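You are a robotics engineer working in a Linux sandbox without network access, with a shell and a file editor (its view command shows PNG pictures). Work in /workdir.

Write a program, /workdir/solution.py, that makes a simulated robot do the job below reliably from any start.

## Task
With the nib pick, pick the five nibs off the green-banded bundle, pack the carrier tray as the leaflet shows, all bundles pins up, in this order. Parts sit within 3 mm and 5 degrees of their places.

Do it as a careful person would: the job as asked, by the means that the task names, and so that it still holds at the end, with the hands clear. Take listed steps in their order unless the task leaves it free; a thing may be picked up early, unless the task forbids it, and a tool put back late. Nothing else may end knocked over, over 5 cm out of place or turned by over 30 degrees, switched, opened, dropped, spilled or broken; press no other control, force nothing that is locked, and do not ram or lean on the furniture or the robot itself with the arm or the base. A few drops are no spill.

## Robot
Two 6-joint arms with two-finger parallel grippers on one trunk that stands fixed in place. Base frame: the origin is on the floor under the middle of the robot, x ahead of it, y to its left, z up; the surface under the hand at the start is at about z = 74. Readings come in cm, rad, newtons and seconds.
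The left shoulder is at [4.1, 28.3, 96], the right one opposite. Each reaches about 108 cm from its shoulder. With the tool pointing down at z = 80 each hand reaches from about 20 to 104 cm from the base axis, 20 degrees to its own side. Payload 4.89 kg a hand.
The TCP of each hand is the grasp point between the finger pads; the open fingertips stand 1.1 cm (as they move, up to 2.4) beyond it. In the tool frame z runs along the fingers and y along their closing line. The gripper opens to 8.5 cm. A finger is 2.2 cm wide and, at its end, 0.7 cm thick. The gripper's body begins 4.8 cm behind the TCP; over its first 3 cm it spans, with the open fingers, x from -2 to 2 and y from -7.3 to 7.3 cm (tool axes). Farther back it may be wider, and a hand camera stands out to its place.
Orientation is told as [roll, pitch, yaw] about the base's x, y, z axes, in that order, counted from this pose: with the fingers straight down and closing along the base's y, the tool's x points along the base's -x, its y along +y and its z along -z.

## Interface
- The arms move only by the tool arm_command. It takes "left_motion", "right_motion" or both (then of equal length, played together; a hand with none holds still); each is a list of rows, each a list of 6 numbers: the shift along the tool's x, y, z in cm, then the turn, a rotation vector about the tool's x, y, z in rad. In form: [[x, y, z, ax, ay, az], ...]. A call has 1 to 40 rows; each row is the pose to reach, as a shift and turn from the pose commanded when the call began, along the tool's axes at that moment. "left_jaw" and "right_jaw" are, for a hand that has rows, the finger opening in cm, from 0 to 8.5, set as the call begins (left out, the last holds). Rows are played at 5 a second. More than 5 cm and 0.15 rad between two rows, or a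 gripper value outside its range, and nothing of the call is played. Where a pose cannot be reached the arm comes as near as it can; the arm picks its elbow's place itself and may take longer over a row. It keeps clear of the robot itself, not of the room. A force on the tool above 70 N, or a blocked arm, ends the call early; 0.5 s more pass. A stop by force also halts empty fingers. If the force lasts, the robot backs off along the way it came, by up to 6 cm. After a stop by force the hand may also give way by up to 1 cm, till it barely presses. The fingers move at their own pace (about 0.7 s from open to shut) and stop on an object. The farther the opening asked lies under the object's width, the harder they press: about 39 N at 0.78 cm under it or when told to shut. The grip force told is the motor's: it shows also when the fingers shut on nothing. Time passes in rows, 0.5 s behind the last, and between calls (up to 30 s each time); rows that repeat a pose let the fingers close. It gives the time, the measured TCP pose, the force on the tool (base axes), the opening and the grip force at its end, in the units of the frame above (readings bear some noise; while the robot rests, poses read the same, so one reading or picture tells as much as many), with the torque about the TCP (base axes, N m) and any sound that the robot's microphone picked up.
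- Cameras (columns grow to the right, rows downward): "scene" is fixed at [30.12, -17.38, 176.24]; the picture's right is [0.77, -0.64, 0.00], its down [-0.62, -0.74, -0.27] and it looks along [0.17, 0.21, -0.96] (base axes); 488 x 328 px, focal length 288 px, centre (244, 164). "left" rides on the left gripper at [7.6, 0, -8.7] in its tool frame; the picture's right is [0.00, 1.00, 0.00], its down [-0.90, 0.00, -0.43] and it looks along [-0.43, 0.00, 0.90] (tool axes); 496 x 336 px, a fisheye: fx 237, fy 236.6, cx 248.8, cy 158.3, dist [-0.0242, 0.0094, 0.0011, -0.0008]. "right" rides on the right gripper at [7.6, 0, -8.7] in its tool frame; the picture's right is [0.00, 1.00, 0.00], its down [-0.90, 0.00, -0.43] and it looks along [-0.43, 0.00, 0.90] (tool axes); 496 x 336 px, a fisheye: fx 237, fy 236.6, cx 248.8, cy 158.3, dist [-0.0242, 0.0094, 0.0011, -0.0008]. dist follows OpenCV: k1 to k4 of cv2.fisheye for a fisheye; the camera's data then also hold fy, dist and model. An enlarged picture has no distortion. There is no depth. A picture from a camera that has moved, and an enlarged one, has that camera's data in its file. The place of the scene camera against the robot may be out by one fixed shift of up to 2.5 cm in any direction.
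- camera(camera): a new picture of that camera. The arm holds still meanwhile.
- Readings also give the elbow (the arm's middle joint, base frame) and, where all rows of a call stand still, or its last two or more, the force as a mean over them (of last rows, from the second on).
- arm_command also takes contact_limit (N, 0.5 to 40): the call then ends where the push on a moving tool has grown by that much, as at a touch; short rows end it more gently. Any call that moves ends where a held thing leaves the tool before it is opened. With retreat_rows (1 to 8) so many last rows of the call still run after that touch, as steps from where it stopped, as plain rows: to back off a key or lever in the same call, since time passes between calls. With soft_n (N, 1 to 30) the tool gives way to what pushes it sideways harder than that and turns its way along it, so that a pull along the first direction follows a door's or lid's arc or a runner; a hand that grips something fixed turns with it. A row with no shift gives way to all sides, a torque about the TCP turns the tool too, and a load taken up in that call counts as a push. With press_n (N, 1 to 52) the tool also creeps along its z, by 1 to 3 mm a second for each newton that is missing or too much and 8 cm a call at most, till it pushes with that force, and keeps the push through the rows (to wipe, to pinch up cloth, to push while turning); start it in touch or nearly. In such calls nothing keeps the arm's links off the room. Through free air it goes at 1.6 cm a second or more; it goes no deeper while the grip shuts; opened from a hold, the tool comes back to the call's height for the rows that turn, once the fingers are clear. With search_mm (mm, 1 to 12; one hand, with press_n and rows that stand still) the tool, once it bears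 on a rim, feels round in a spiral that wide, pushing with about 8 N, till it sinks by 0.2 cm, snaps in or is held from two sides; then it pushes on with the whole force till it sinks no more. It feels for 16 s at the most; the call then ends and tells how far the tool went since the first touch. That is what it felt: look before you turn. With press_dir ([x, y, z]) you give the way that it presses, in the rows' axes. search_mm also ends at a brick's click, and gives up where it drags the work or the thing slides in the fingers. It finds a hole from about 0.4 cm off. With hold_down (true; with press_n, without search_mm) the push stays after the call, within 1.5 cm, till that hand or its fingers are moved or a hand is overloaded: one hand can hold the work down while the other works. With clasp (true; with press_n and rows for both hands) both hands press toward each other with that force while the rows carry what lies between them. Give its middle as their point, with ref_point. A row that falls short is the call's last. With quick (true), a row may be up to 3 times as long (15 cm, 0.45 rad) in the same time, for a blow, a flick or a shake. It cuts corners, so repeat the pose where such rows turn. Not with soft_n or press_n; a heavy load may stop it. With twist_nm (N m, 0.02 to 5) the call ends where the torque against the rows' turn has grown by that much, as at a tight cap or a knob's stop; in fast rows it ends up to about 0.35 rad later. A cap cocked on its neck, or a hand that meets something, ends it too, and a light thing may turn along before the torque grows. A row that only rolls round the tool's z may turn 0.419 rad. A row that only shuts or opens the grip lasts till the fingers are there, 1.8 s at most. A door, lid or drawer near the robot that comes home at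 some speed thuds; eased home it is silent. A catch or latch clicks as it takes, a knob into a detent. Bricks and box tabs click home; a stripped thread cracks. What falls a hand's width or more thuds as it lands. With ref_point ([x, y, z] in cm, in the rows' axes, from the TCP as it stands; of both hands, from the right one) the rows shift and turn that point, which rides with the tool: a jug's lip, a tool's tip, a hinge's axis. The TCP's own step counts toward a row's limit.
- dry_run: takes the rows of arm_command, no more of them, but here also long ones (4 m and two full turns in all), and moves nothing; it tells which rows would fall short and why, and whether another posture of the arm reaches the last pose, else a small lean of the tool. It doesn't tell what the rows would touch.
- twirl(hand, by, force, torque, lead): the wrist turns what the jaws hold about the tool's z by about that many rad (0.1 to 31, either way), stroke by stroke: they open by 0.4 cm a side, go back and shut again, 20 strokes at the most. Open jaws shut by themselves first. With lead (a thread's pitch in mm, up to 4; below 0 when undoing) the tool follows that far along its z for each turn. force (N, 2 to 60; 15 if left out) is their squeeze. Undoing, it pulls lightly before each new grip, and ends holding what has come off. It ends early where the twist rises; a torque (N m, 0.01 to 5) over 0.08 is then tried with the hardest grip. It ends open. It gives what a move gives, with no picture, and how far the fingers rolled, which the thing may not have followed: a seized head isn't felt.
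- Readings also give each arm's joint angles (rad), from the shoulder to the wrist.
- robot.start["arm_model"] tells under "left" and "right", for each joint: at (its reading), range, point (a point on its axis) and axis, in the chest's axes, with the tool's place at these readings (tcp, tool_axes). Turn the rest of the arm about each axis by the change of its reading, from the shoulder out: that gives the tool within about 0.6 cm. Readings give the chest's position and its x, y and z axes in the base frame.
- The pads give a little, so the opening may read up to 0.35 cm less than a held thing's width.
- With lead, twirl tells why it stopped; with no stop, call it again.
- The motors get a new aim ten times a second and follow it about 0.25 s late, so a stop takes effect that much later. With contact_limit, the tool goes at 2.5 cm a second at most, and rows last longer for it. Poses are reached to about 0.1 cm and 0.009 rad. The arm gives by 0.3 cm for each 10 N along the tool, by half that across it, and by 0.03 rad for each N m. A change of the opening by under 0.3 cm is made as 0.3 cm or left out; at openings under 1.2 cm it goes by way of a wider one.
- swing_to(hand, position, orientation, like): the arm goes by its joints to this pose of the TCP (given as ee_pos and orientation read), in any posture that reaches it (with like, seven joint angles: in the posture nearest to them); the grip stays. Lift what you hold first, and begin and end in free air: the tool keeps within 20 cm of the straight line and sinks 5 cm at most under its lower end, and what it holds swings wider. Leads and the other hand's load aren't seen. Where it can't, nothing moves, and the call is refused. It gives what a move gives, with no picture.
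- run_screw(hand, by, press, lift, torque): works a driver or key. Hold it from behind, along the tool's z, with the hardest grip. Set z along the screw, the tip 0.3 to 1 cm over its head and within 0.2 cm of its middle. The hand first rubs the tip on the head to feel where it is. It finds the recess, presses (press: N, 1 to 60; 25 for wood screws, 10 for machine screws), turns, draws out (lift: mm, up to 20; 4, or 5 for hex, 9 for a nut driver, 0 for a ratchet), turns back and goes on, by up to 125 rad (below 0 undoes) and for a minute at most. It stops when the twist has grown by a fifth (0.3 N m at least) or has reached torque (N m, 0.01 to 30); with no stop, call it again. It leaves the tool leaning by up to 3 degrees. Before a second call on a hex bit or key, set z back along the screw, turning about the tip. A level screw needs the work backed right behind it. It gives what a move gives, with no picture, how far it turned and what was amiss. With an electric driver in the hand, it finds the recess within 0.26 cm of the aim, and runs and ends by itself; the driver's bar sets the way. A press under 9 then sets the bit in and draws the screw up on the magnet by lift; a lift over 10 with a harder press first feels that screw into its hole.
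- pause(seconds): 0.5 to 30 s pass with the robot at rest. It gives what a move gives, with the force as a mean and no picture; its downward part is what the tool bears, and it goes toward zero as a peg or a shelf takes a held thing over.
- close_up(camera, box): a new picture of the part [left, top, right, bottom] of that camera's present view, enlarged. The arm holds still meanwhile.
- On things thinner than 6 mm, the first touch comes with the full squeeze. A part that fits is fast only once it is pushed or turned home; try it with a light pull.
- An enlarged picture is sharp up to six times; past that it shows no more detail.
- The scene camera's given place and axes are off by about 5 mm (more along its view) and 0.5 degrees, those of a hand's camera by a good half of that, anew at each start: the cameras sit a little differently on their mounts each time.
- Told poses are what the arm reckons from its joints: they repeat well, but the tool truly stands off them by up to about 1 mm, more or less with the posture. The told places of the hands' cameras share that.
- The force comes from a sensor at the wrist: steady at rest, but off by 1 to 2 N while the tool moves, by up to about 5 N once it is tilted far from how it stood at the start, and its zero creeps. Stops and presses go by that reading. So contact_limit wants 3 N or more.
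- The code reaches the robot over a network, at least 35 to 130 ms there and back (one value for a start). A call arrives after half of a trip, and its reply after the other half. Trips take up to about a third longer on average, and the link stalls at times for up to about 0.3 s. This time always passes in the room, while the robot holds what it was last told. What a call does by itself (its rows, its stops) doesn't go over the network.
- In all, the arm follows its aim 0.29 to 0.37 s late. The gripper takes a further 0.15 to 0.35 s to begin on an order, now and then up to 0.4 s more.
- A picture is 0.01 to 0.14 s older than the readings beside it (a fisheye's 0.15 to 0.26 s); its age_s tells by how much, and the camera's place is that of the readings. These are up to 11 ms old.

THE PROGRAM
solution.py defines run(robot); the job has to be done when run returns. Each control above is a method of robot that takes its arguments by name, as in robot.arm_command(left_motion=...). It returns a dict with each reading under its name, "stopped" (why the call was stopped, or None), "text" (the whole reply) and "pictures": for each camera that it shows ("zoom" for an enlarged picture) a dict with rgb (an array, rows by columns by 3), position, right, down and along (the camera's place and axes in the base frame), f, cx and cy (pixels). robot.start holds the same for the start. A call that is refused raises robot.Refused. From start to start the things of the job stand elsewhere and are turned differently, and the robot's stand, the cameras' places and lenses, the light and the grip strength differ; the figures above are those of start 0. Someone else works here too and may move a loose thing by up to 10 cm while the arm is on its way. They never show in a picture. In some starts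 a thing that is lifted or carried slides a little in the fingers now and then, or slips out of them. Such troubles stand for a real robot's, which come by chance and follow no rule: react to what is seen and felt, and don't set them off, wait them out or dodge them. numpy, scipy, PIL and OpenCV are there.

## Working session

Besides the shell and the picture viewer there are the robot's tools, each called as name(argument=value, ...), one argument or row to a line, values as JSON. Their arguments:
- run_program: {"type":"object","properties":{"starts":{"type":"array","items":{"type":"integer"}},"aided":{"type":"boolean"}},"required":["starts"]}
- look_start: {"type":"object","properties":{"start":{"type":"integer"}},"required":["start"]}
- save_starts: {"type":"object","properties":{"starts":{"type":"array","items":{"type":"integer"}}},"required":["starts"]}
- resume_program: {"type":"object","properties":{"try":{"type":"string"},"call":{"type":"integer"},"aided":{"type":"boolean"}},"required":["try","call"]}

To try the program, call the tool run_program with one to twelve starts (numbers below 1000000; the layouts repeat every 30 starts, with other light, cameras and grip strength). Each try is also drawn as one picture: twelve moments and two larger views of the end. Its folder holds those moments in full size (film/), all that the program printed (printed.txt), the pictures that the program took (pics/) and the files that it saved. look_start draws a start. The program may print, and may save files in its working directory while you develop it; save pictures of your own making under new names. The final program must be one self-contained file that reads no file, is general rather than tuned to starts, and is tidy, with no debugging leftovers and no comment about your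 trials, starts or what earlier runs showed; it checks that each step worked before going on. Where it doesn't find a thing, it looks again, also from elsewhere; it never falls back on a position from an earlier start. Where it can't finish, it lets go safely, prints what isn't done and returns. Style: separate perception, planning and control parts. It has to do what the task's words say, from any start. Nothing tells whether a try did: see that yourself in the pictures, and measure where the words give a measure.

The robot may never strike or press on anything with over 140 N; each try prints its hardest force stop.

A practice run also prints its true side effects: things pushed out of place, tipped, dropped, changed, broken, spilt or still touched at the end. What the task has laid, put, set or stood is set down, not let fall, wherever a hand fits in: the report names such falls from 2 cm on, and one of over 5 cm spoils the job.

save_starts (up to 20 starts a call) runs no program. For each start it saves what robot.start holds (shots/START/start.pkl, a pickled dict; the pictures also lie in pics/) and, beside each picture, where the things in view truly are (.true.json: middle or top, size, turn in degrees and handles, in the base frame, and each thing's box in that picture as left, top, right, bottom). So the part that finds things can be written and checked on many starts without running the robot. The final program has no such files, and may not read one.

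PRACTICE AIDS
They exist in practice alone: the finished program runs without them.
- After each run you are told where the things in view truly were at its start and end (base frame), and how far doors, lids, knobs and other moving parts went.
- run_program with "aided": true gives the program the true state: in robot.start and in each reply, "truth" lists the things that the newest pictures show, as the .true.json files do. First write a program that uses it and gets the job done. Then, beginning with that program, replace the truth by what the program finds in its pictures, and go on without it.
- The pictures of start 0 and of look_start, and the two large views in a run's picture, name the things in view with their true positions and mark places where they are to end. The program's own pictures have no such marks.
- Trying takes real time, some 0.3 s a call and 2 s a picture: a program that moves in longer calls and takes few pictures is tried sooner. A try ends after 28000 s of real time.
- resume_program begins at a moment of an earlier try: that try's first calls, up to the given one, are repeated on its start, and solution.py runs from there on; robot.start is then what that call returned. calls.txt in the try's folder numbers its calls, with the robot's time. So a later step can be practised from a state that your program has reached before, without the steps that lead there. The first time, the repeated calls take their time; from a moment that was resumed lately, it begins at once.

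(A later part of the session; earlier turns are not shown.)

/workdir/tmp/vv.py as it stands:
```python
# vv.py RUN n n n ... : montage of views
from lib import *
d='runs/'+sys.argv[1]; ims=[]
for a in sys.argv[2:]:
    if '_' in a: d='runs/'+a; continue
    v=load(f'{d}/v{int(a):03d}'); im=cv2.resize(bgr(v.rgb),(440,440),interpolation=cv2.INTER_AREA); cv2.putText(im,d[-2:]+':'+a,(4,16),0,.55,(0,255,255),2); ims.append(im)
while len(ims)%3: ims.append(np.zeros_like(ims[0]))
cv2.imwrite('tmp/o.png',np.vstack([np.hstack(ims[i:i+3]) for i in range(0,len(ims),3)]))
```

```bash
cd /workdir && cat src/p_job.py
```

```text
# --------------------------------------------------- control: taking and putting

class Handler:
    """Takes things, carries them, and puts them down or into the tray."""

    def __init__(self, hands, bench, scout):
        self.hands, self.bench, self.scout = hands, bench, scout
        self.arms = {name: hand.arm for name, hand in hands.items()}

    def grasps_for(self, thing):
        if thing.kind in BUNDLES:
            level = functools.partial(top_grasps, self.bench.one("tray")) if upright(thing.pose) else leaning_grasps
            return askew_bundle_grasps if thing.askew else level
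        if thing.kind == "divider":
            level = edge_grasps if is_flat(thing) else functools.partial(divider_grasps, self.bench)
            return askew_divider_grasps if thing.askew else level
        return knob_grasps if thing.kind == "hood" else stowing_grasps

    def can_take(self, hand, thing, grasps=None):
        return bool(workable_grasps(hand.arm, self.bench, thing, grasps or self.grasps_for(thing)))

    def taker(self, thing, grasps=None):
        """The hand to take a thing with, or None where neither can."""
        first = self.scout.hand_for(thing.middle)
        return next((hand for hand in (first, first.partner) if self.can_take(hand, thing, grasps)), None)

    def approach(self, hand, thing, grasps):
        """Brings the open fingers before a thing and looks closely at it; gives the grasp."""
        for _ in range(3):
            options = workable_grasps(hand.arm, self.bench, thing, grasps)
            if not options:
                thing.margin = MARGIN
                raise thing.missing(f"the {hand.name} hand has no way to grasp the {thing.kind}")
            planned, opening = options[0]
            log("take", thing.kind, thing.middle, planned.p, planned.R[:, 2], opening)
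            hand.travel(hand.arm.within(backed(planned, STAND_OFF)), jaw=opening)
            if not thing.askew:
                self.scout.check(hand, thing)
            tool = nearest_grasp(grasps(thing.pose), planned)
            if tool and pose_distance(tool, planned) < 0.8:
                hand.move(hand.arm.within(backed(tool, STAND_OFF - 0.5)), rest=0)
                return tool
        raise thing.missing(f"the {thing.kind} does not stay put")

    def take(self, thing, hand=None, grasps=None):
        """Grips a thing and lifts it; gives the hand that holds it. A thing that is hemmed in is only drawn free."""
        hand = hand or self.taker(thing, grasps)
        hemmed_in = hand is None or thing.askew and self.bench.overhung(thing)
        if hemmed_in and thing.kind != "hood" and (thing.askew or lying(thing.pose) or thing.kind == "pick"):
            self.rake(thing)
            raise Trouble(f"the {thing.kind} had to be drawn free")
        hand = hand or self.scout.hand_for(thing.middle)
        tool, flat = self.approach(hand, thing, grasps or self.grasps_for(thing)), is_flat(thing)
        if (hand.lower(tool, 4) if flat else hand.creep(tool, 7)) > 0.6:
            thing.margin = np.clip(self.bench.clearance(tool, hand.gap, [thing]), thing.margin, 0.4) + 0.2
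            hand.move(hand.arm.within(backed(tool, STAND_OFF)), step=2.0, touching=True)
            raise thing.missing(f"the fingers met something on their way to the {thing.kind}")
        if flat:
            hand.move(hand.pose.shifted(UP * 0.14), touching=True)
        home = thing.pose
        hand.grip(thing)
        if apart(home.p, self.bench.one("tray").pose.p) > 9 and not thing.askew:
            thing.home = home
        thing.margin = MARGIN
        if flat:
            hand.shift(way_out(self.bench, thing) + UP * 0.1, step=0.2, rest=0, touching=True)
        hand.move(hand.aim.shifted(UP * (0.4 if thing.kind == "tray" else 2.5)), step=0.8, rest=0, touching=True)
        return hand

    def fetch(self, thing, place):
        """Takes a thing with a hand that also reaches a place, passing it on by way of the table if need be."""
        hand = self.taker(thing)
        if hand and hand.arm.slack(place) < min(0, hand.partner.arm.slack(place)) - 1:
            hand = hand.partner
            if not self.can_take(hand, thing):
                self.bring_near(thing)
        return self.take(thing, hand)

    def bring_near(self, thing):
        """Moves a thing to a free place that both hands reach."""
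        hand = self.take(thing, grasps=shifting_grasps if thing.kind in BUNDLES and lying(thing.pose) else None)
        self.put_down(hand, near=[self.bench.front + 12, self.bench.middle_line(), TABLE])

    def set_down(self, hand, pose):
        """Sets the load down at a pose on the bench."""
        thing, tool = hand.load, pose @ hand.held.inverse()
        hand.travel(hand.arm.within(tool.shifted(UP * 3)))
        height = hand.lower(tool, 15 if hand.width == DIVIDER_THICK else 4)
        log("set down", thing.kind, pose.p, round(height, 2))
        thing.balked = height > 2.0 and not thing.balked
        if thing.balked:
            hand.shift(UP * 3, touching=True)
            self.bench.avoided.append(thing.middle)
            raise Trouble(f"something is in the way of setting the {thing.kind} down")
        if hand.width == DIVIDER_HEIGHT:
            hand.move(hand.pose.shifted(UP * 0.1), touching=True)
        hand.let_go()
        thing.pose = Pose([*thing.pose.p[:2], pose.p[2]], pose.R)
        thing.lost, thing.askew = thing.askew or height > 0.8, False

    def put_down(self, hand, near=None):
        """Frees a hand: the pick goes on its rest, anything else where there is room."""
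        thing = hand.load
        if thing.kind == "tray":
            hand.lower(hand.aim.shifted(UP * (TABLE - thing.pose.p[2])), 4)
            hand.let_go()
            return self.bench.update(thing, Pose([*thing.pose.p[:2], TABLE], about_z(thing.pose.yaw)))
        if thing.kind == "pick":
            pose = self.bench.one("rest").pose.shifted(UP * PICK_REST)
        else:
            tray, goal = self.bench.one("tray").pose, next(self.tray_goals([thing] + self.strays()), None)
            keep_off = [tray.blend(goal, share).p for share in (0.5, 1.0)] if goal else []
            pose = free_place(hand.arm, self.bench, thing, hand.held, np.array(near or thing.middle), keep_off) or thing.home
        if pose is None:
            raise Trouble(f"there is no room to put the {thing.kind} down")
        self.set_down(hand, pose)

    def straighten(self, thing):
        """Puts a thing that lies askew down level, to be found again."""
        hand = self.take(thing)
        self.put_down(self.pass_divider(hand) if self.can_pass(hand) else hand)

    def rake(self, thing):
        """Draws a thing onto free table with a light push of the shut fingers, to be found again."""
        hand = self.scout.hand_for(thing.middle)
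        stroke = raking_stroke(hand.arm, self.bench, thing)
        if stroke is None:
            thing.margin = MARGIN
            raise thing.missing(f"there is no way to draw the {thing.kind} free")
        tool, shift = stroke
        log("rake", tool.p, tool.R[:, 2], shift)
        hand.travel(hand.arm.within(tool.shifted(UP * 3)), jaw=0.0)
        hand.lower(tool, 4)
        hand.shift(shift, step=0.3, press_n=4, press_dir=(-tool.R[2]).tolist(), touching=True)
        hand.move(hand.arm.within(hand.pose.shifted(UP * 4)), step=1.0, touching=True)
        thing.pose, thing.lost = thing.pose.shifted(shift * 0.7), True

    def stand_up(self, thing):
        """Stands a lying bundle on its caps, or a flat divider on an edge."""
        if thing.kind in BUNDLES and not self.taker(thing):
            self.bring_near(thing)
        hand = self.take(thing)
        if thing.kind == "divider":
            if not self.can_pass(hand):
                self.put_down(hand)
                self.take(thing, hand)
            hand = self.pass_divider(hand)
        self.put_down(hand)

    def can_pass(self, hand):
        """Whether a hand holds a divider by its edges, and not just by its very end."""
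        along = hand.held.local(UP * fingertip(DIVIDER_HEIGHT))[0]
        return hand.load.kind == "divider" and hand.width == DIVIDER_HEIGHT and abs(along) < 7.45

    def pass_divider(self, giver):
        """Hands a divider that is held by its edges to the other hand, which takes it by its faces, the way up that is wanting."""
        thing, taker = giver.load, giver.partner
        slots_up = sum(upright(other.pose) for other in self.bench.all("divider") if other is not thing) < 2
        giving, taking = hand_over(self.arms, self.bench, giver.name, giver.held, slots_up)
        giver.travel(giving)
        taker.travel(backed(taking, 9), jaw=5.0)
        try:
            if taker.creep(taking, 7) > 0.6:
                raise Trouble("the fingers met something on their way to the divider")
            taker.grip(thing)
        except Trouble:
            taker.move(backed(taking, 9), step=2.0, touching=True)
            raise
        giver.let_go()
        giver.park()
        return taker

    def hover(self, hand, seat):
        """Brings the load over its seat, by what the hand's camera shows of both; gives the seat as it will be taken."""
        thing, tray = hand.load, self.bench.one("tray")
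        option = easiest_seat(hand.arm, self.bench, thing.kind, seat, hand.held)
        if option is None:
            raise Trouble(f"the {hand.name} hand cannot reach the place of the {thing.kind}")
        over = lambda: hand.arm.within(tray.pose @ option.shifted(UP * FITS[thing.kind].hover) @ hand.held.inverse())
        hand.travel(over())
        for _ in range(3):
            self.scout.check_load(hand)
            if thing.kind != "hood":
                self.scout.check(hand, tray)
            change = apart(hand.aim.p, over().p)
            hand.move(over(), step=1.0)
            if change < 0.5:
                break
        return option

    def seat(self, hand, seat):
        """Lowers the load into its seat in the tray, lets go, and looks how it sits."""
        thing, tray, fit = hand.load, self.bench.one("tray"), FITS[hand.load.kind]
        option = self.hover(hand, seat)
        tool = tray.pose @ option @ hand.held.inverse()
        height = hand.insert(tool, fit)
        log("lowered", thing.kind, round(height, 2))
        if height > fit.sunk:
            hand.move(hand.arm.within(tool.shifted(UP * max(fit.hover, height + 2))), step=1.0, touching=True)
            raise Trouble(f"the {thing.kind} does not go into its place")
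        hand.let_go(NARROW if thing.kind in BUNDLES else WIDE)
        thing.seat, thing.pose = option, tray.pose @ option
        if thing.kind == "hood":
            return self.press_home(hand, thing, tool.R)
        if thing.kind == "divider" and abs(height) > 0.25:
            self.press_home(hand, thing, tool.R)
        hand.move(hand.arm.within(hand.aim.shifted(UP * 3)), jaw=8.5)
        self.scout.check(hand, tray)
        self.scout.check(hand, thing)
        log("misfit", thing.kind, round(self.misfit(thing), 2))

    def press_home(self, hand, thing, axes):
        """Presses on a divider or the hood with shut fingers, and feels whether it is down."""
        top = thing.pose.p + UP * (KNOB_TOP if thing.kind == "hood" else DIVIDER_HEIGHT / 2)
        tool = Pose(top - axes @ [1.1 * np.sign(-axes[2, 0]) * (abs(axes[2, 0]) > 0.05), 0, fingertip(0.0)], axes)
        hand.move(hand.arm.within(tool.shifted(UP * 3)), jaw=0.0, rest=5)
        height = hand.lower(tool, 15)
        log("pressed", round(height, 2))
        hand.shift(UP * 5, step=2.0, touching=True)
        if abs(height + 0.1) > 0.45:
            raise thing.missing(f"the {thing.kind} does not sit at the height of its place")

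    def misfit(self, thing):
        return apart(thing.pose.p, self.bench.one("tray").pose(thing.seat.p))

    def tray_goals(self, without):
        """Where the tray may be slid to, if its places are not all in reach."""
        if tray_slack(self.arms, self.bench, self.bench.one("tray").pose) < -0.2:
            yield from tray_moves(self.arms, self.bench, without)

    def strays(self):
        return [thing for thing in self.bench.loose(*BUNDLES) if self.bench.floor(thing.middle) == TABLE]

    def bring_tray(self):
        """Slides the tray into reach if it is not, with any bundles that bar its way moved first."""
        bench, tray = self.bench, self.bench.one("tray")
        if not any(self.tray_goals([])) and any(self.tray_goals(self.strays())):
            for thing in self.strays():
                self.put_down(self.take(thing))
        for goal, hand in itertools.product(itertools.islice(self.tray_goals([]), 8), self.hands.values()):
            grasps = functools.partial(sliding_grasps, hand.arm, bench, goal)
            if workable_grasps(hand.arm, bench, tray, grasps):
                log("tray goal", goal.p, np.degrees(wrap(goal.yaw - tray.pose.yaw)))
                self.take(tray, hand, grasps)
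                hand.move(goal.shifted(UP * 0.4) @ hand.held.inverse(), step=1.0, contact_limit=12, touching=True)
                self.put_down(hand)
                return self.scout.confirm(self.scout.look(tray.pose.p, hand=hand), tray)


# ---------------------------------------------------------- control: the nibs

class NibPicker:
    """Works at the cap end of the green bundle, which the other hand holds still."""

    TRIES, PUSH, STROKE = 3, 3.5, 0.35

    def __init__(self, hand, scout):
        self.hand, self.scout = hand, scout

    def clear(self, cap):
        """Scrapes at the nibs till the pictures show none."""
        tries = np.zeros(len(NIBS), int)
        while True:
            cap, present = self.inspect(cap)
            if not len(present):
                return
            index = present[tries[present].argmin()]
            if tries[index] == self.TRIES:
                raise Trouble("a nib does not come off")
            self.scout.check_load(self.hand)
            self.scrape(cap(NIBS[index]), cap.R[:, 2], tries[index])
            tries[index] += 1

    def inspect(self, cap):
        """The cap's pose, and the numbers of the nibs that are still on it."""
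        views = []
        for side in (-1, 1):
            self.hand.move(needle_at(cap.p + CAP_NORMAL * 2 + [3 * side, 0, -1.5], self.hand.held), step=2.0)
            views.append(self.hand.zoom(cap.p, 6.5))
        cap = find_cap(views, cap, 1.0)
        if cap is None:
            raise Trouble("the cap of the green bundle does not show")
        reliefs = np.array([np.mean([nib_relief(view, nib) for view in views]) for nib in cap(NIBS)])
        log("cap", cap.p, "reliefs", reliefs)
        return cap, np.flatnonzero(reliefs > 2.5)

    def scrape(self, nib, normal, misses):
        """Sets the needle firmly on the floor of the recess beside a nib, then draws it to and fro, more widely after each miss."""
        hand, across = self.hand, unit(np.cross(UP, normal)) * (-1) ** misses
        frame = Pose(nib, np.column_stack([across, np.cross(normal, across), normal]))
        start, drift = np.array([-self.STROKE, 0.0]), np.zeros(2)
        at = lambda spot, out: needle_at(frame([*(spot - drift), out]), hand.held)
        hand.follow([at(start, 1.2), at(start, 0.4)], step=1.0, rest=4)
        resting = hand.partner.force
        for out in np.arange(0.15, -0.7, -0.08):
            hand.play([at(start, out)] * 3, touching=True)
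            push = (resting - hand.partner.force) @ normal
            if push > self.PUSH:
                break
            if push < 1.0:
                drift += 0.6 * (frame.local(hand.pose(hand.held([NEEDLE, 0, 0])))[:2] - start)
        log("floor at", round(out, 2), round(push, 1), drift, frame.local(hand.pose(hand.held([NEEDLE, 0, 0]))))
        lines = np.arange(misses + 1, -misses - 2, -2) * 0.07
        strokes = np.array([[self.STROKE, 0]] + [[self.STROKE * (-1) ** (k + end), line] for k, line in enumerate(lines) for end in (0, 1)])
        hand.follow([at(spot, out) for spot in strokes], step=0.15, touching=True)
        hand.move(at(strokes[-1], 1.2), step=0.5, rest=0, touching=True)


# ----------------------------------------------------------- control: the job

class Job:
    """The steps of the task, each checked, and tried again where it failed."""

    ATTEMPTS = 10
    TOLERANCE = 0.24

    def __init__(self, robot):
        self.bench = Bench()
        self.hands = {name: Hand(robot, name, self.bench) for name in HANDS}
        for name, hand in self.hands.items():
            hand.partner = self.hands[OTHER[name]]
        self.scout = Scout(self.hands, self.bench)
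        self.handler = Handler(self.hands, self.bench, self.scout)
        self.troubles = (Trouble, robot.Refused, ValueError)
        self.nibs_off = False

    def steps(self):
        return [("look over the bench", self.scout.survey), ("pick the nibs off the green bundle", self.pick_nibs),
                ("fit the dividers", self.pack_dividers), ("put the green bundle in the middle", self.pack_green),
                ("pack the eight other bundles", self.pack_bundles), ("fit the hood", self.fit_hood),
                ("leave the pick on its rest", self.stow_pick)]

    def run(self):
        steps = self.steps()
        while steps and self.persist(*steps[0]):
            steps.pop(0)
        self.withdraw()
        print("Not done: " + "; ".join(name for name, _ in steps) if steps else "The job is done.")

    def persist(self, name, step):
        """Tries a step till it works; each new try begins with empty hands and everything found again."""
        log("STEP", name)
        failures, most = 0, len(self.bench.packed())
        while failures < self.ATTEMPTS:
            try:
                self.restore_order()
                step()
                return True
            except self.troubles as trouble:
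                print(f"Could not yet {name}: {trouble}.")
                log_trace()
                failures = 1 if len(self.bench.packed()) > most else failures + 1
                most = max(most, len(self.bench.packed()))
        return False

    def restore_order(self):
        """Frees the hands, finds what is lost, and puts down level what lies askew."""
        for hand in reversed(self.hands.values()):
            if hand.load:
                with contextlib.suppress(Trouble):
                    self.scout.find_lost()
            if hand.load:
                self.handler.put_down(hand)
        for _ in range(5):
            self.scout.find_lost()
            askew = [thing for thing in self.bench.things if thing.askew]
            if not askew:
                return
            self.handler.straighten(max(askew, key=lambda thing: thing.middle[2]))
        raise Trouble("something keeps lying askew")

    def withdraw(self):
        """Frees both hands, in the last resort by lowering the load where it is, and takes them away."""
        def lower_here(hand):
            hand.lower(hand.aim.shifted(UP * (TABLE - hand.aim.p[2])), 5)
            hand.let_go()

        for hand in sorted(reversed(self.hands.values()), key=lambda hand: not hand.load):
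            for action in (self.handler.put_down, self.handler.put_down, lower_here, Hand.park):
                with contextlib.suppress(*self.troubles):
                    if hand.load or action is Hand.park:
                        action(hand)

    def pick_nibs(self):
        left, right, handler = self.hands["left"], self.hands["right"], self.handler
        green, pick = self.bench.one("green bundle"), self.bench.one("pick")
        self.stow_pick()
        if self.nibs_off:
            return
        if not handler.can_take(left, green, leaning_grasps):
            handler.bring_near(green)
        handler.take(green, left, leaning_grasps)
        showing = showing_pose(self.bench, left.held) @ left.held.inverse()
        left.travel(showing.shifted([0, 14, 0]))
        handler.take(pick, right, working_grasp)
        cap = showing @ left.held @ Pose(R=HALF_TURN)
        right.travel(needle_at(cap([0, 0, 6]), right.held))
        try:
            left.move(showing, step=2.0)
            NibPicker(right, self.scout).clear(cap)
            self.nibs_off = True
        finally:
            right.shift(CAP_NORMAL * 4, touching=True)
            left.shift([0, 14, 0], touching=True)
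        self.scout.check_load(right)
        handler.put_down(right)
        self.scout.check(right, pick)
        handler.put_down(left)
        if not self.on_rest(pick):
            raise Trouble("the pick does not lie on its rest")

    def on_rest(self, pick):
        return pick.is_like(Thing("pick", self.bench.one("rest").pose.shifted(UP * PICK_REST)), 1.0, 0.15)

    def stow_pick(self):
        """Looks whether the pick lies on its rest, and puts it there if not."""
        pick = self.bench.one("pick")
        for _ in range(2):
            self.scout.confirm(self.scout.look(pick.pose.p, 22, hand=self.hands["right"]), pick)
            if self.on_rest(pick):
                return
            self.handler.put_down(self.handler.take(pick))
        raise Trouble("the pick does not lie on its rest")

    def free_places(self, kind, places):
        taken = [thing.seat.p for thing in self.bench.all(kind) if thing.seat]
        return [place for place in places if all(apart(place.p, other) > 1 for other in taken)]

    def pack_dividers(self):
        bench, handler, tray = self.bench, self.handler, self.bench.one("tray")
        for thing in filter(is_flat, bench.loose("divider")):
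            handler.stand_up(thing)
        while seats := self.free_places("divider", DIVIDER_SEATS):
            handler.bring_tray()
            place = tray.pose(seats[0].p)
            fitting = [thing for thing in bench.loose("divider") if upright(thing.pose) == upright(seats[0])]
            if not fitting:
                handler.rake(min(bench.loose("divider"), key=lambda thing: thing.pose.p[2]))
                raise Trouble("a divider stood the wrong way up")
            thing = min(fitting, key=lambda thing: (apart(thing.middle, place) > 2, thing.middle[0]))
            handler.seat(handler.fetch(thing, place), seats[0])

    def pack_bundle(self, thing, cell):
        handler = self.handler
        if not upright(thing.pose):
            handler.stand_up(thing)
        handler.seat(handler.fetch(thing, self.bench.one("tray").pose(cell.p)), cell)
        self.centre(thing)

    def centre(self, thing):
        """Sets a packed bundle into its cell anew while it stands off the middle."""
        for _ in range(2):
            if self.handler.misfit(thing) > self.TOLERANCE:
                cell = Pose(thing.seat.p)
                self.handler.seat(self.handler.fetch(thing, thing.middle), cell)

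    def pack_green(self):
        for green in self.bench.loose("green bundle"):
            self.handler.bring_tray()
            self.pack_bundle(green, Pose(MIDDLE_CELL))

    def pack_bundles(self):
        bench, handler, tray = self.bench, self.handler, self.bench.one("tray")
        self.pack_green()
        while loose := bench.loose("bundle"):
            handler.bring_tray()
            loose.sort(key=lambda thing: (thing.middle[1] < bench.middle_line(), not upright(thing.pose)))
            ways = [(thing, None) for thing in loose] + [(thing, shifting_grasps) for thing in loose if lying(thing.pose)]
            thing = next((thing for thing, grasps in ways if handler.taker(thing, grasps)), loose[0])
            hand = self.scout.hand_for(thing.middle)
            advantage = lambda cell: hand.arm.slack(tray.pose(cell.p)) - hand.partner.arm.slack(tray.pose(cell.p))
            self.pack_bundle(thing, max(self.free_places("bundle", map(Pose, CELLS)), key=advantage))

    def inspect_tray(self, hand):
        """Makes sure that all nine bundles stand in their cells."""
        tray, packed = self.bench.one("tray"), self.bench.all(*BUNDLES)
        self.scout.confirm(self.scout.look(tray.pose.p + UP * 3, 24, hand=hand), tray)
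        view = hand.zoom(tray.pose.p + UP * CORE, 20)
        for thing in packed:
            self.scout.confirm(view, thing)
        for thing in packed:
            self.centre(thing)

    def fit_hood(self):
        handler, tray = self.handler, self.bench.one("tray")
        for hood in self.bench.loose("hood"):
            self.pack_bundles()
            self.inspect_tray(handler.taker(hood) or self.scout.hand_for(tray.pose.p))
            handler.seat(handler.fetch(hood, tray.pose.p), HOOD_SEAT)


def run(robot):
    Job(robot).run()
```

```bash
cd /workdir && cat src/i_refit.py src/g_divider.py; python3 tmp/vv.py 043_start139 124 125 123 122
```

```text
# ------------------------------------------ perception: finding and following

def detect(kind, view, centre, half, floor):
    """Poses of the things of a kind that one view shows within about `half` cm of a point; a divider on edge takes more views."""
    if kind in BUNDLES:
        return bundles(view, centre, half, floor, kind == "green bundle")
    if kind == "divider":
        return flat_dividers(view, centre, half, floor)
    if kind == "hood":
        return hoods(view, centre, half, floor)
    return (picks if kind == "pick" else trays)(view, centre, half)


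def fit_divider(view, pose, freedoms):
    crest = crest_of(pose)
    fitted, share = fit_crest(view, crest, freedoms)
    return fitted @ crest.inverse() @ pose, share


def fit_standing(view, pose, floor):
    """Fits a divider on its edge; where it is about as high as it would stand, it is taken to stand."""
    fits = [fit_divider(view, pose @ Pose([0, aside, 0]), free(x=0.3, y=0.3, z=0.3, yaw=0.03)) for aside in (0, 0.25, -0.25, 0.5, -0.5)]
    pose, share = fits[0] if fits[0][1] > 0.6 else max(fits, key=lambda fit: fit[1])
    crest, height = crest_of(pose).p, floor(pose.p) + DIVIDER_HEIGHT
    if abs(crest[2] - height) > 0.6:
        return pose, share
    return fit_divider(view, pose.shifted(view.at_height(view.project(crest), height) - crest), free(x=0.3, y=0.3, yaw=0.03))


def refit(kind, view, pose, floor, hidden=False, seated=False):
    """The pose of a resting thing as a close view shows it; None if it is not about where it was."""
    former = pose
    if kind in BUNDLES and upright(pose):
        return next((found for found in standing_bundles(view, pose.p, 1.5, floor) if apart(found.p, pose.p) < 1.5), None)
    if kind in BUNDLES:
        pose, share = fit_body(view, pose)
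        share *= band_count(view, pose, kind == "green bundle") > 2
    elif kind == "divider" and lying(pose):
        pose, share = fit_face(view, pose, 0.45)
        share *= share > 0.6
    elif kind == "divider":
        pose, share = fit_divider(view, pose, free(y=0.3, yaw=0.03)) if seated else fit_standing(view, pose, floor)
    elif kind == "pick":
        fits = [fit_pick(view, pose @ Pose([along, 0, 0]), free(x=0.4, y=0.4, yaw=0.05)) for along in (0, -1, 1, -2, 2)]
        pose, share = max(fits, key=lambda fit: fit[1])
        share *= share > 0.65
    elif kind == "hood":
        pose, share = refit_hood(view, pose, free(x=0.3, y=0.3, yaw=0.03))
    elif kind == "bin":
        pose, share = fit_blue(view, pose, BIN_PARTS, free(x=1, y=1, yaw=0.1), 1.5)
    else:
        pose, share = fit_blue(view, pose, TRAY_PARTS, free(x=0.5, y=0.5, z=0.05, yaw=0.05), 0.8, hidden)
        pose = Pose([*pose.p[:2], TABLE], pose.R)
    log("refit", kind, round(share, 2))
    return pose if share > 0.4 and abs(pose.p[2] - former.p[2]) < 0.7 else None


def own_axes(tool, pose, twists):
    """Twists about the TCP, told in the axes of a thing in the fingers."""
    held = tool.inverse() @ pose
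    return np.hstack([(twists[:, :3] + np.cross(twists[:, 3:], held.p)) @ held.R, twists[:, 3:] @ held.R])


def refit_held(kind, view, held):
    """The pose in the tool frame of a thing in the fingers; None if the view does not show it there."""
    tool, pose, least = view.tool, view.tool @ held, 0.4
    sliding = free(x=0.2, y=0.05, z=0.3, pitch=0.04)
    if kind == "divider":
        pose, share = fit_hanging_divider(view, pose)
    elif kind in BUNDLES:
        (pose, share), least = fit_hanging(view, pose, own_axes(tool, pose, sliding)), 0.77
    elif kind == "hood":
        pose, share = refit_hood(view, pose, free(x=0.2, y=0.2, z=0.2, yaw=0.03), (0.0, 0.5))
    else:
        # One picture tells little about the pick's distance, so its swing under a push is preferred to a free slide.
        (pose, share), slid = (fit_pick(view, pose, np.vstack([ways, free(yaw=0.004)]))
                               for ways in (free(x=0.1, y=0.05, pitch=0.04), own_axes(tool, pose, sliding)))
        if slid[1] > share + 0.05:
            pose, share = slid
        least = 0.72 if pose.R[:, 0] @ (tool @ held).R[:, 0] > 0.97 else 0.85
    log("refit_held", kind, round(share, 2))
    return tool.inverse() @ pose if share > least else None


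# ------------------------------------------------------ perception: dividers

# A divider's frame is in its middle, with x along it and z toward the mouths of its slots.

def crest_scores(top, level, yaw):
    """Per cell, how much it looks like the middle of a divider's upper edge: thin, even, pale, and of that length."""
    strip = Strip(top, yaw)
    level = strip.take(level)
    one, other = (level - strip.aside(level, side * 0.4) for side in (-1, 1))
    proud = np.clip(np.maximum(one, other), 0, 0.3)
    thin = np.minimum(np.minimum(np.abs(one), np.abs(other)), 0.1) * (proud > 0.04)
    sections = [strip.mean(level, x - 0.5, x + 0.5) for x in (-6.6, -5.2, -3.8, -1.2, 0, 1.2, 3.8, 5.2, 6.6)]
    ends = [sections[0] - strip.mean(level, -8.5, -7.9), sections[-1] - strip.mean(level, 7.9, 8.5),
            strip.mean(proud, -7.1, -6.1), strip.mean(proud, 6.1, 7.1)]
    uneven = np.mean(np.abs(np.diff(sections, axis=0)), axis=0)
    return strip.give(strip.mean(thin, -7.2, 7.2) + np.minimum(np.min(ends, axis=0), 0.25) / 2 - uneven)


def crest_of(divider):
    """The frame in the middle of a standing divider's upper edge, z up."""
    return divider @ Pose(R=np.eye(3) if upright(divider) else HALF_TURN) @ Pose(UP * DIVIDER_HEIGHT / 2)


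def crest_sides(view, crest, reach):
    along = np.arange(-7.1, 7.2, 0.2)
    points = np.array([[x, side * DIVIDER_THICK / 2, 0] for side in (-1, 1) for x in along if abs(abs(x) - SLOT) > 0.5])
    normals = picture_normals(view, crest, points, np.sign(points) * [0, 1, 0])
    return Edges(view, crest, points, normals, greyness(view.rgb), reach, 3, share=1.0, either=True)


def crest_ends(view, crest, reach):
    """The edges at both ends: the top of the chamfer, or its foot where that shows."""
    eye, points = crest.local(view.eye.p), []
    for side in (-1, 1):
        foot = abs(eye[1]) < 1.0 and DIVIDER_HALF - side * eye[0] < 0.35 * eye[2]
        points += [[side * (DIVIDER_HALF - 0.2 * (not foot)), y, -0.4 * foot] for y in np.linspace(-0.04, 0.04, 8)]
    points = np.array(points)
    normals = picture_normals(view, crest, points, np.sign(points) * [1, 0, 0])
    return Edges(view, crest, points, normals, greyness(view.rgb), reach, 6, share=0.45)


def fit_crest(view, crest, freedoms):
    """Fits a divider's upper edge, given by a frame in the middle of that edge."""
    scale = view.scale(crest.p)
    measure = lambda p, reach: [crest_sides(view, p, max(2.0, 0.13 * scale)), crest_ends(view, p, reach)]
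    return fit_pose(crest, measure, freedoms, [max(2.0, r * scale) for r in (0.8, 0.5, 0.3, 0.2)], max(1.0, scale / 20))


def hanging_sides(view, crest, reach):
    """Both long sides of the outline of a divider seen edgewise, less the blur that widens a bright strip."""
    eye, half, sides = crest.local(view.eye.p), DIVIDER_THICK / 2, []
    for side in (-1, 1):
        points = np.array([[x, side * half, -DIVIDER_HEIGHT * (side * eye[1] > half)]
                           for x in np.arange(-7.1, 7.2, 0.2) if abs(abs(x) - SLOT) > 0.5])
        sides.append(Edges(view, crest, points, picture_normals(view, crest, points, [0, side, 0]), greyness(view.rgb), reach, 6))
    blur = np.mean([np.median(edges.misses(crest)) if len(edges.points) else 0 for edges in sides])
    for edges in sides:
        edges.pixels += blur * edges.normals
    return sides


def hanging_end(view, crest, reach):
    """The end of that outline that is nearer to the camera."""
    eye = crest.local(view.eye.p)
    x, z = max(DIVIDER_CORNERS, key=lambda corner: (corner[0] - abs(eye[0])) / (eye[2] - corner[1]))
    points = np.array([[x * np.sign(eye[0]), y, z] for y in np.linspace(-0.04, 0.04, 8)])
    normals = picture_normals(view, crest, points, [np.sign(eye[0]), 0, 0])
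    return Edges(view, crest, points, normals, greyness(view.rgb), reach, 6, share=1.0)


def fit_hanging_divider(view, divider):
    crest, scale = crest_of(divider), view.scale(divider.p)
    measure = lambda p, reach: hanging_sides(view, p, 0.2 * scale) + [hanging_end(view, p, reach)]
    fitted, share = fit_pose(crest, measure, free(x=0.3, y=0.05, yaw=0.004), np.array([1.3, 0.6, 0.3, 0.2]) * scale, scale / 20)
    return fitted @ crest.inverse() @ divider, share * (len(hanging_end(view, fitted, 0.1 * scale).points) > 3)


def notch_depth(view, crest):
    """How clearly the upper edge is broken where the slots would open."""
    depths = []
    for slot in (-SLOT, SLOT):
        along = np.arange(-0.9, 0.91, 0.06)
        pixels = view.project(crest(np.outer(slot + along, [1, 0, 0])))
        if view.shows(pixels).all():
            level = np.log(view.sample(pixels, greyness(view.rgb)) + 10)
            outer = np.abs(along) > 0.58
            depths.append(np.abs(level - np.polyval(np.polyfit(along[outer], level[outer], 1), along))[~outer].max())
    return depths


Crest = collections.namedtuple("Crest", "view pose weight notch")


def crests(view, centre, half, height):
    """What looks, in one view, like the upper edges of dividers that stand at about a height over the table."""
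    top = TopMap([view], TABLE + height + DIVIDER_HEIGHT, centre, half + 9.0, 0.1)
    level = np.log(greyness(top.rgb) + 10)
    yaws = np.radians(np.arange(0, 180, 1.5))
    for crest, score in top.best_places([crest_scores(top, level, yaw) for yaw in yaws], yaws, 0.125, 0.6, 14):
        crest, share = fit_crest(view, crest, free(x=0.3, y=0.3, yaw=0.03))
        depths = notch_depth(view, crest)
        colours = view.sample(view.project(crest(np.outer(np.arange(-7, 7.1, 0.5), [1, 0, 0]))))
        if share > 0.5 and depths and np.median(blueness(colours)) < 0.15:
            yield Crest(view, crest, score * share, np.mean(depths))


def sight_line(crest, heights):
    """Where a crest would be at other heights."""
    return np.array([crest.view.at_height(crest.view.project(crest.pose.p), z) for z in heights])


def agreement(crest, sightings):
    """How well the views' crests back one of them, at the height that suits them best, and the divider that they show."""
    heights, standing = crest.pose.p[2] + np.arange(-1.3, 1.31, 0.1), TABLE + RACK_FLOOR / 2 + DIVIDER_HEIGHT
    misses = lambda other: (sight_line(other, heights) - sight_line(crest, heights)) @ crest.pose.R / [0.9, 0.25, 1]
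    alike = lambda other: abs(wrap(other.pose.yaw - crest.pose.yaw, np.pi)) < 0.04 and np.linalg.norm(other.pose.p - crest.pose.p) < 3.5
    backing = lambda other: other.weight * np.exp(-np.sum(misses(other) ** 2, axis=1))
    backers = [max(filter(alike, seen), key=lambda other: backing(other).max()) for seen in sightings if any(map(alike, seen))]
    votes = np.array([backing(other) for other in backers]).T
    height, weights = max(zip(heights, votes), key=lambda pair: pair[1].sum())
    height = standing if -1.15 < height - standing < 0.85 else height
    middle = np.average([sight_line(other, [height])[0] for other in backers], axis=0, weights=weights) - UP * DIVIDER_HEIGHT / 2
    slots_up = np.average([other.notch for other in backers], weights=weights) > 0.12
    return weights.sum() * (height >= standing), Pose(middle, crest.pose.R @ (np.eye(3) if slots_up else HALF_TURN))


def standing_dividers(views, centre, half, heights):
    """Dividers on edge, at about one of some heights over the table, on which two or more views agree; the clearest first."""
    sightings, dividers = [[crest for height in heights for crest in crests(view, centre, half, height)] for view in views], []
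    for votes, pose in sorted((agreement(crest, sightings) for seen in sightings for crest in seen), key=lambda found: -found[0]):
        twin = any(np.all(np.abs(other.local(pose.p)[:2]) < (12, 1.6)) and abs(wrap(other.yaw - pose.yaw, np.pi)) < 0.5 for other in dividers)
        if votes > 0.32 and not twin:
            log("divider votes", round(votes, 2), pose.p)
            dividers.append(pose)
    return dividers


def plate_edges(view, pose, plate, reach, least):
    """The outline of a divider, but for the parts that a bin or the tray hides."""
    points, normals = outline(view, pose, [plate])
    bare = ~is_blue(view.sample(view.project(pose(points)) - normals * reach))
    return Edges(view, pose, points[bare], normals[bare], greyness(view.rgb), reach, least, share=0.9)


def fit_face(view, pose, doubt):
    """Fits the outline of a flat divider's upper face."""
    face = pose @ Pose(R=turn([np.sign(pose.R[2, 1]) * -np.pi / 2, 0, 0])) @ Pose(UP * DIVIDER_THICK / 2)
    measure = lambda p, reach: [plate_edges(view, p, box(DIVIDER_HALF, DIVIDER_HEIGHT / 2, 0, 0), reach, 8)]
    fitted, share = fit_pose(face, measure, free(x=0.3, y=0.3, yaw=0.03), [max(5.0, doubt * view.scale(pose.p)), 3], 1.5)
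    return fitted @ face.inverse() @ pose, share


def flat_dividers(view, centre, half, floor):
    """Dividers that lie flat on a floor."""
    top = TopMap([view], TABLE + DIVIDER_THICK, centre, half + 9.0, 0.1)
    level = np.log(greyness(top.rgb) + 10)
    yaws, scores = np.radians(np.arange(0, 360, 2.0)), []
    for yaw in yaws:
        strip = Strip(top, yaw)
        turned = strip.take(level)
        patch = lambda x, length, y, width: strip.aside(strip.mean(turned, x - length / 2, x + length / 2, width), y)
        face = np.min([patch(x, 3.0, y, 1.2) for x in (-5.2, 0, 5.2) for y in (-1, 1)], axis=0)
        dark = [patch(x, 0.2, 1.0, 1.2) for x in (-SLOT, SLOT)] + [patch(x, 0.4, 0, 3.0) for x in (-8.0, 8.0)]
        bridges = np.minimum(*(patch(x, 0.2, -0.9, 1.2) for x in (-SLOT, SLOT)))
        sides = sum(patch(0, 12, y * 1.7, 0.2) - patch(0, 12, y * 2.1, 0.2) for y in (-1, 1))
        scores.append(strip.give(np.minimum(np.minimum(face, bridges) - np.max(dark, axis=0), sides / 2)))
    dividers = []
    for pose, _ in top.best_places(scores, yaws, 0.15, 3.0, 4):
        pose.p = view.at_height(view.project(pose.p), floor(pose.p) + DIVIDER_THICK)
        pose, share = fit_face(view, pose @ Pose(-UP * DIVIDER_THICK / 2, turn([-np.pi / 2, 0, 0])), 0.3)
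        if share > 0.6:
            dividers.append(pose)
    return dividers
```

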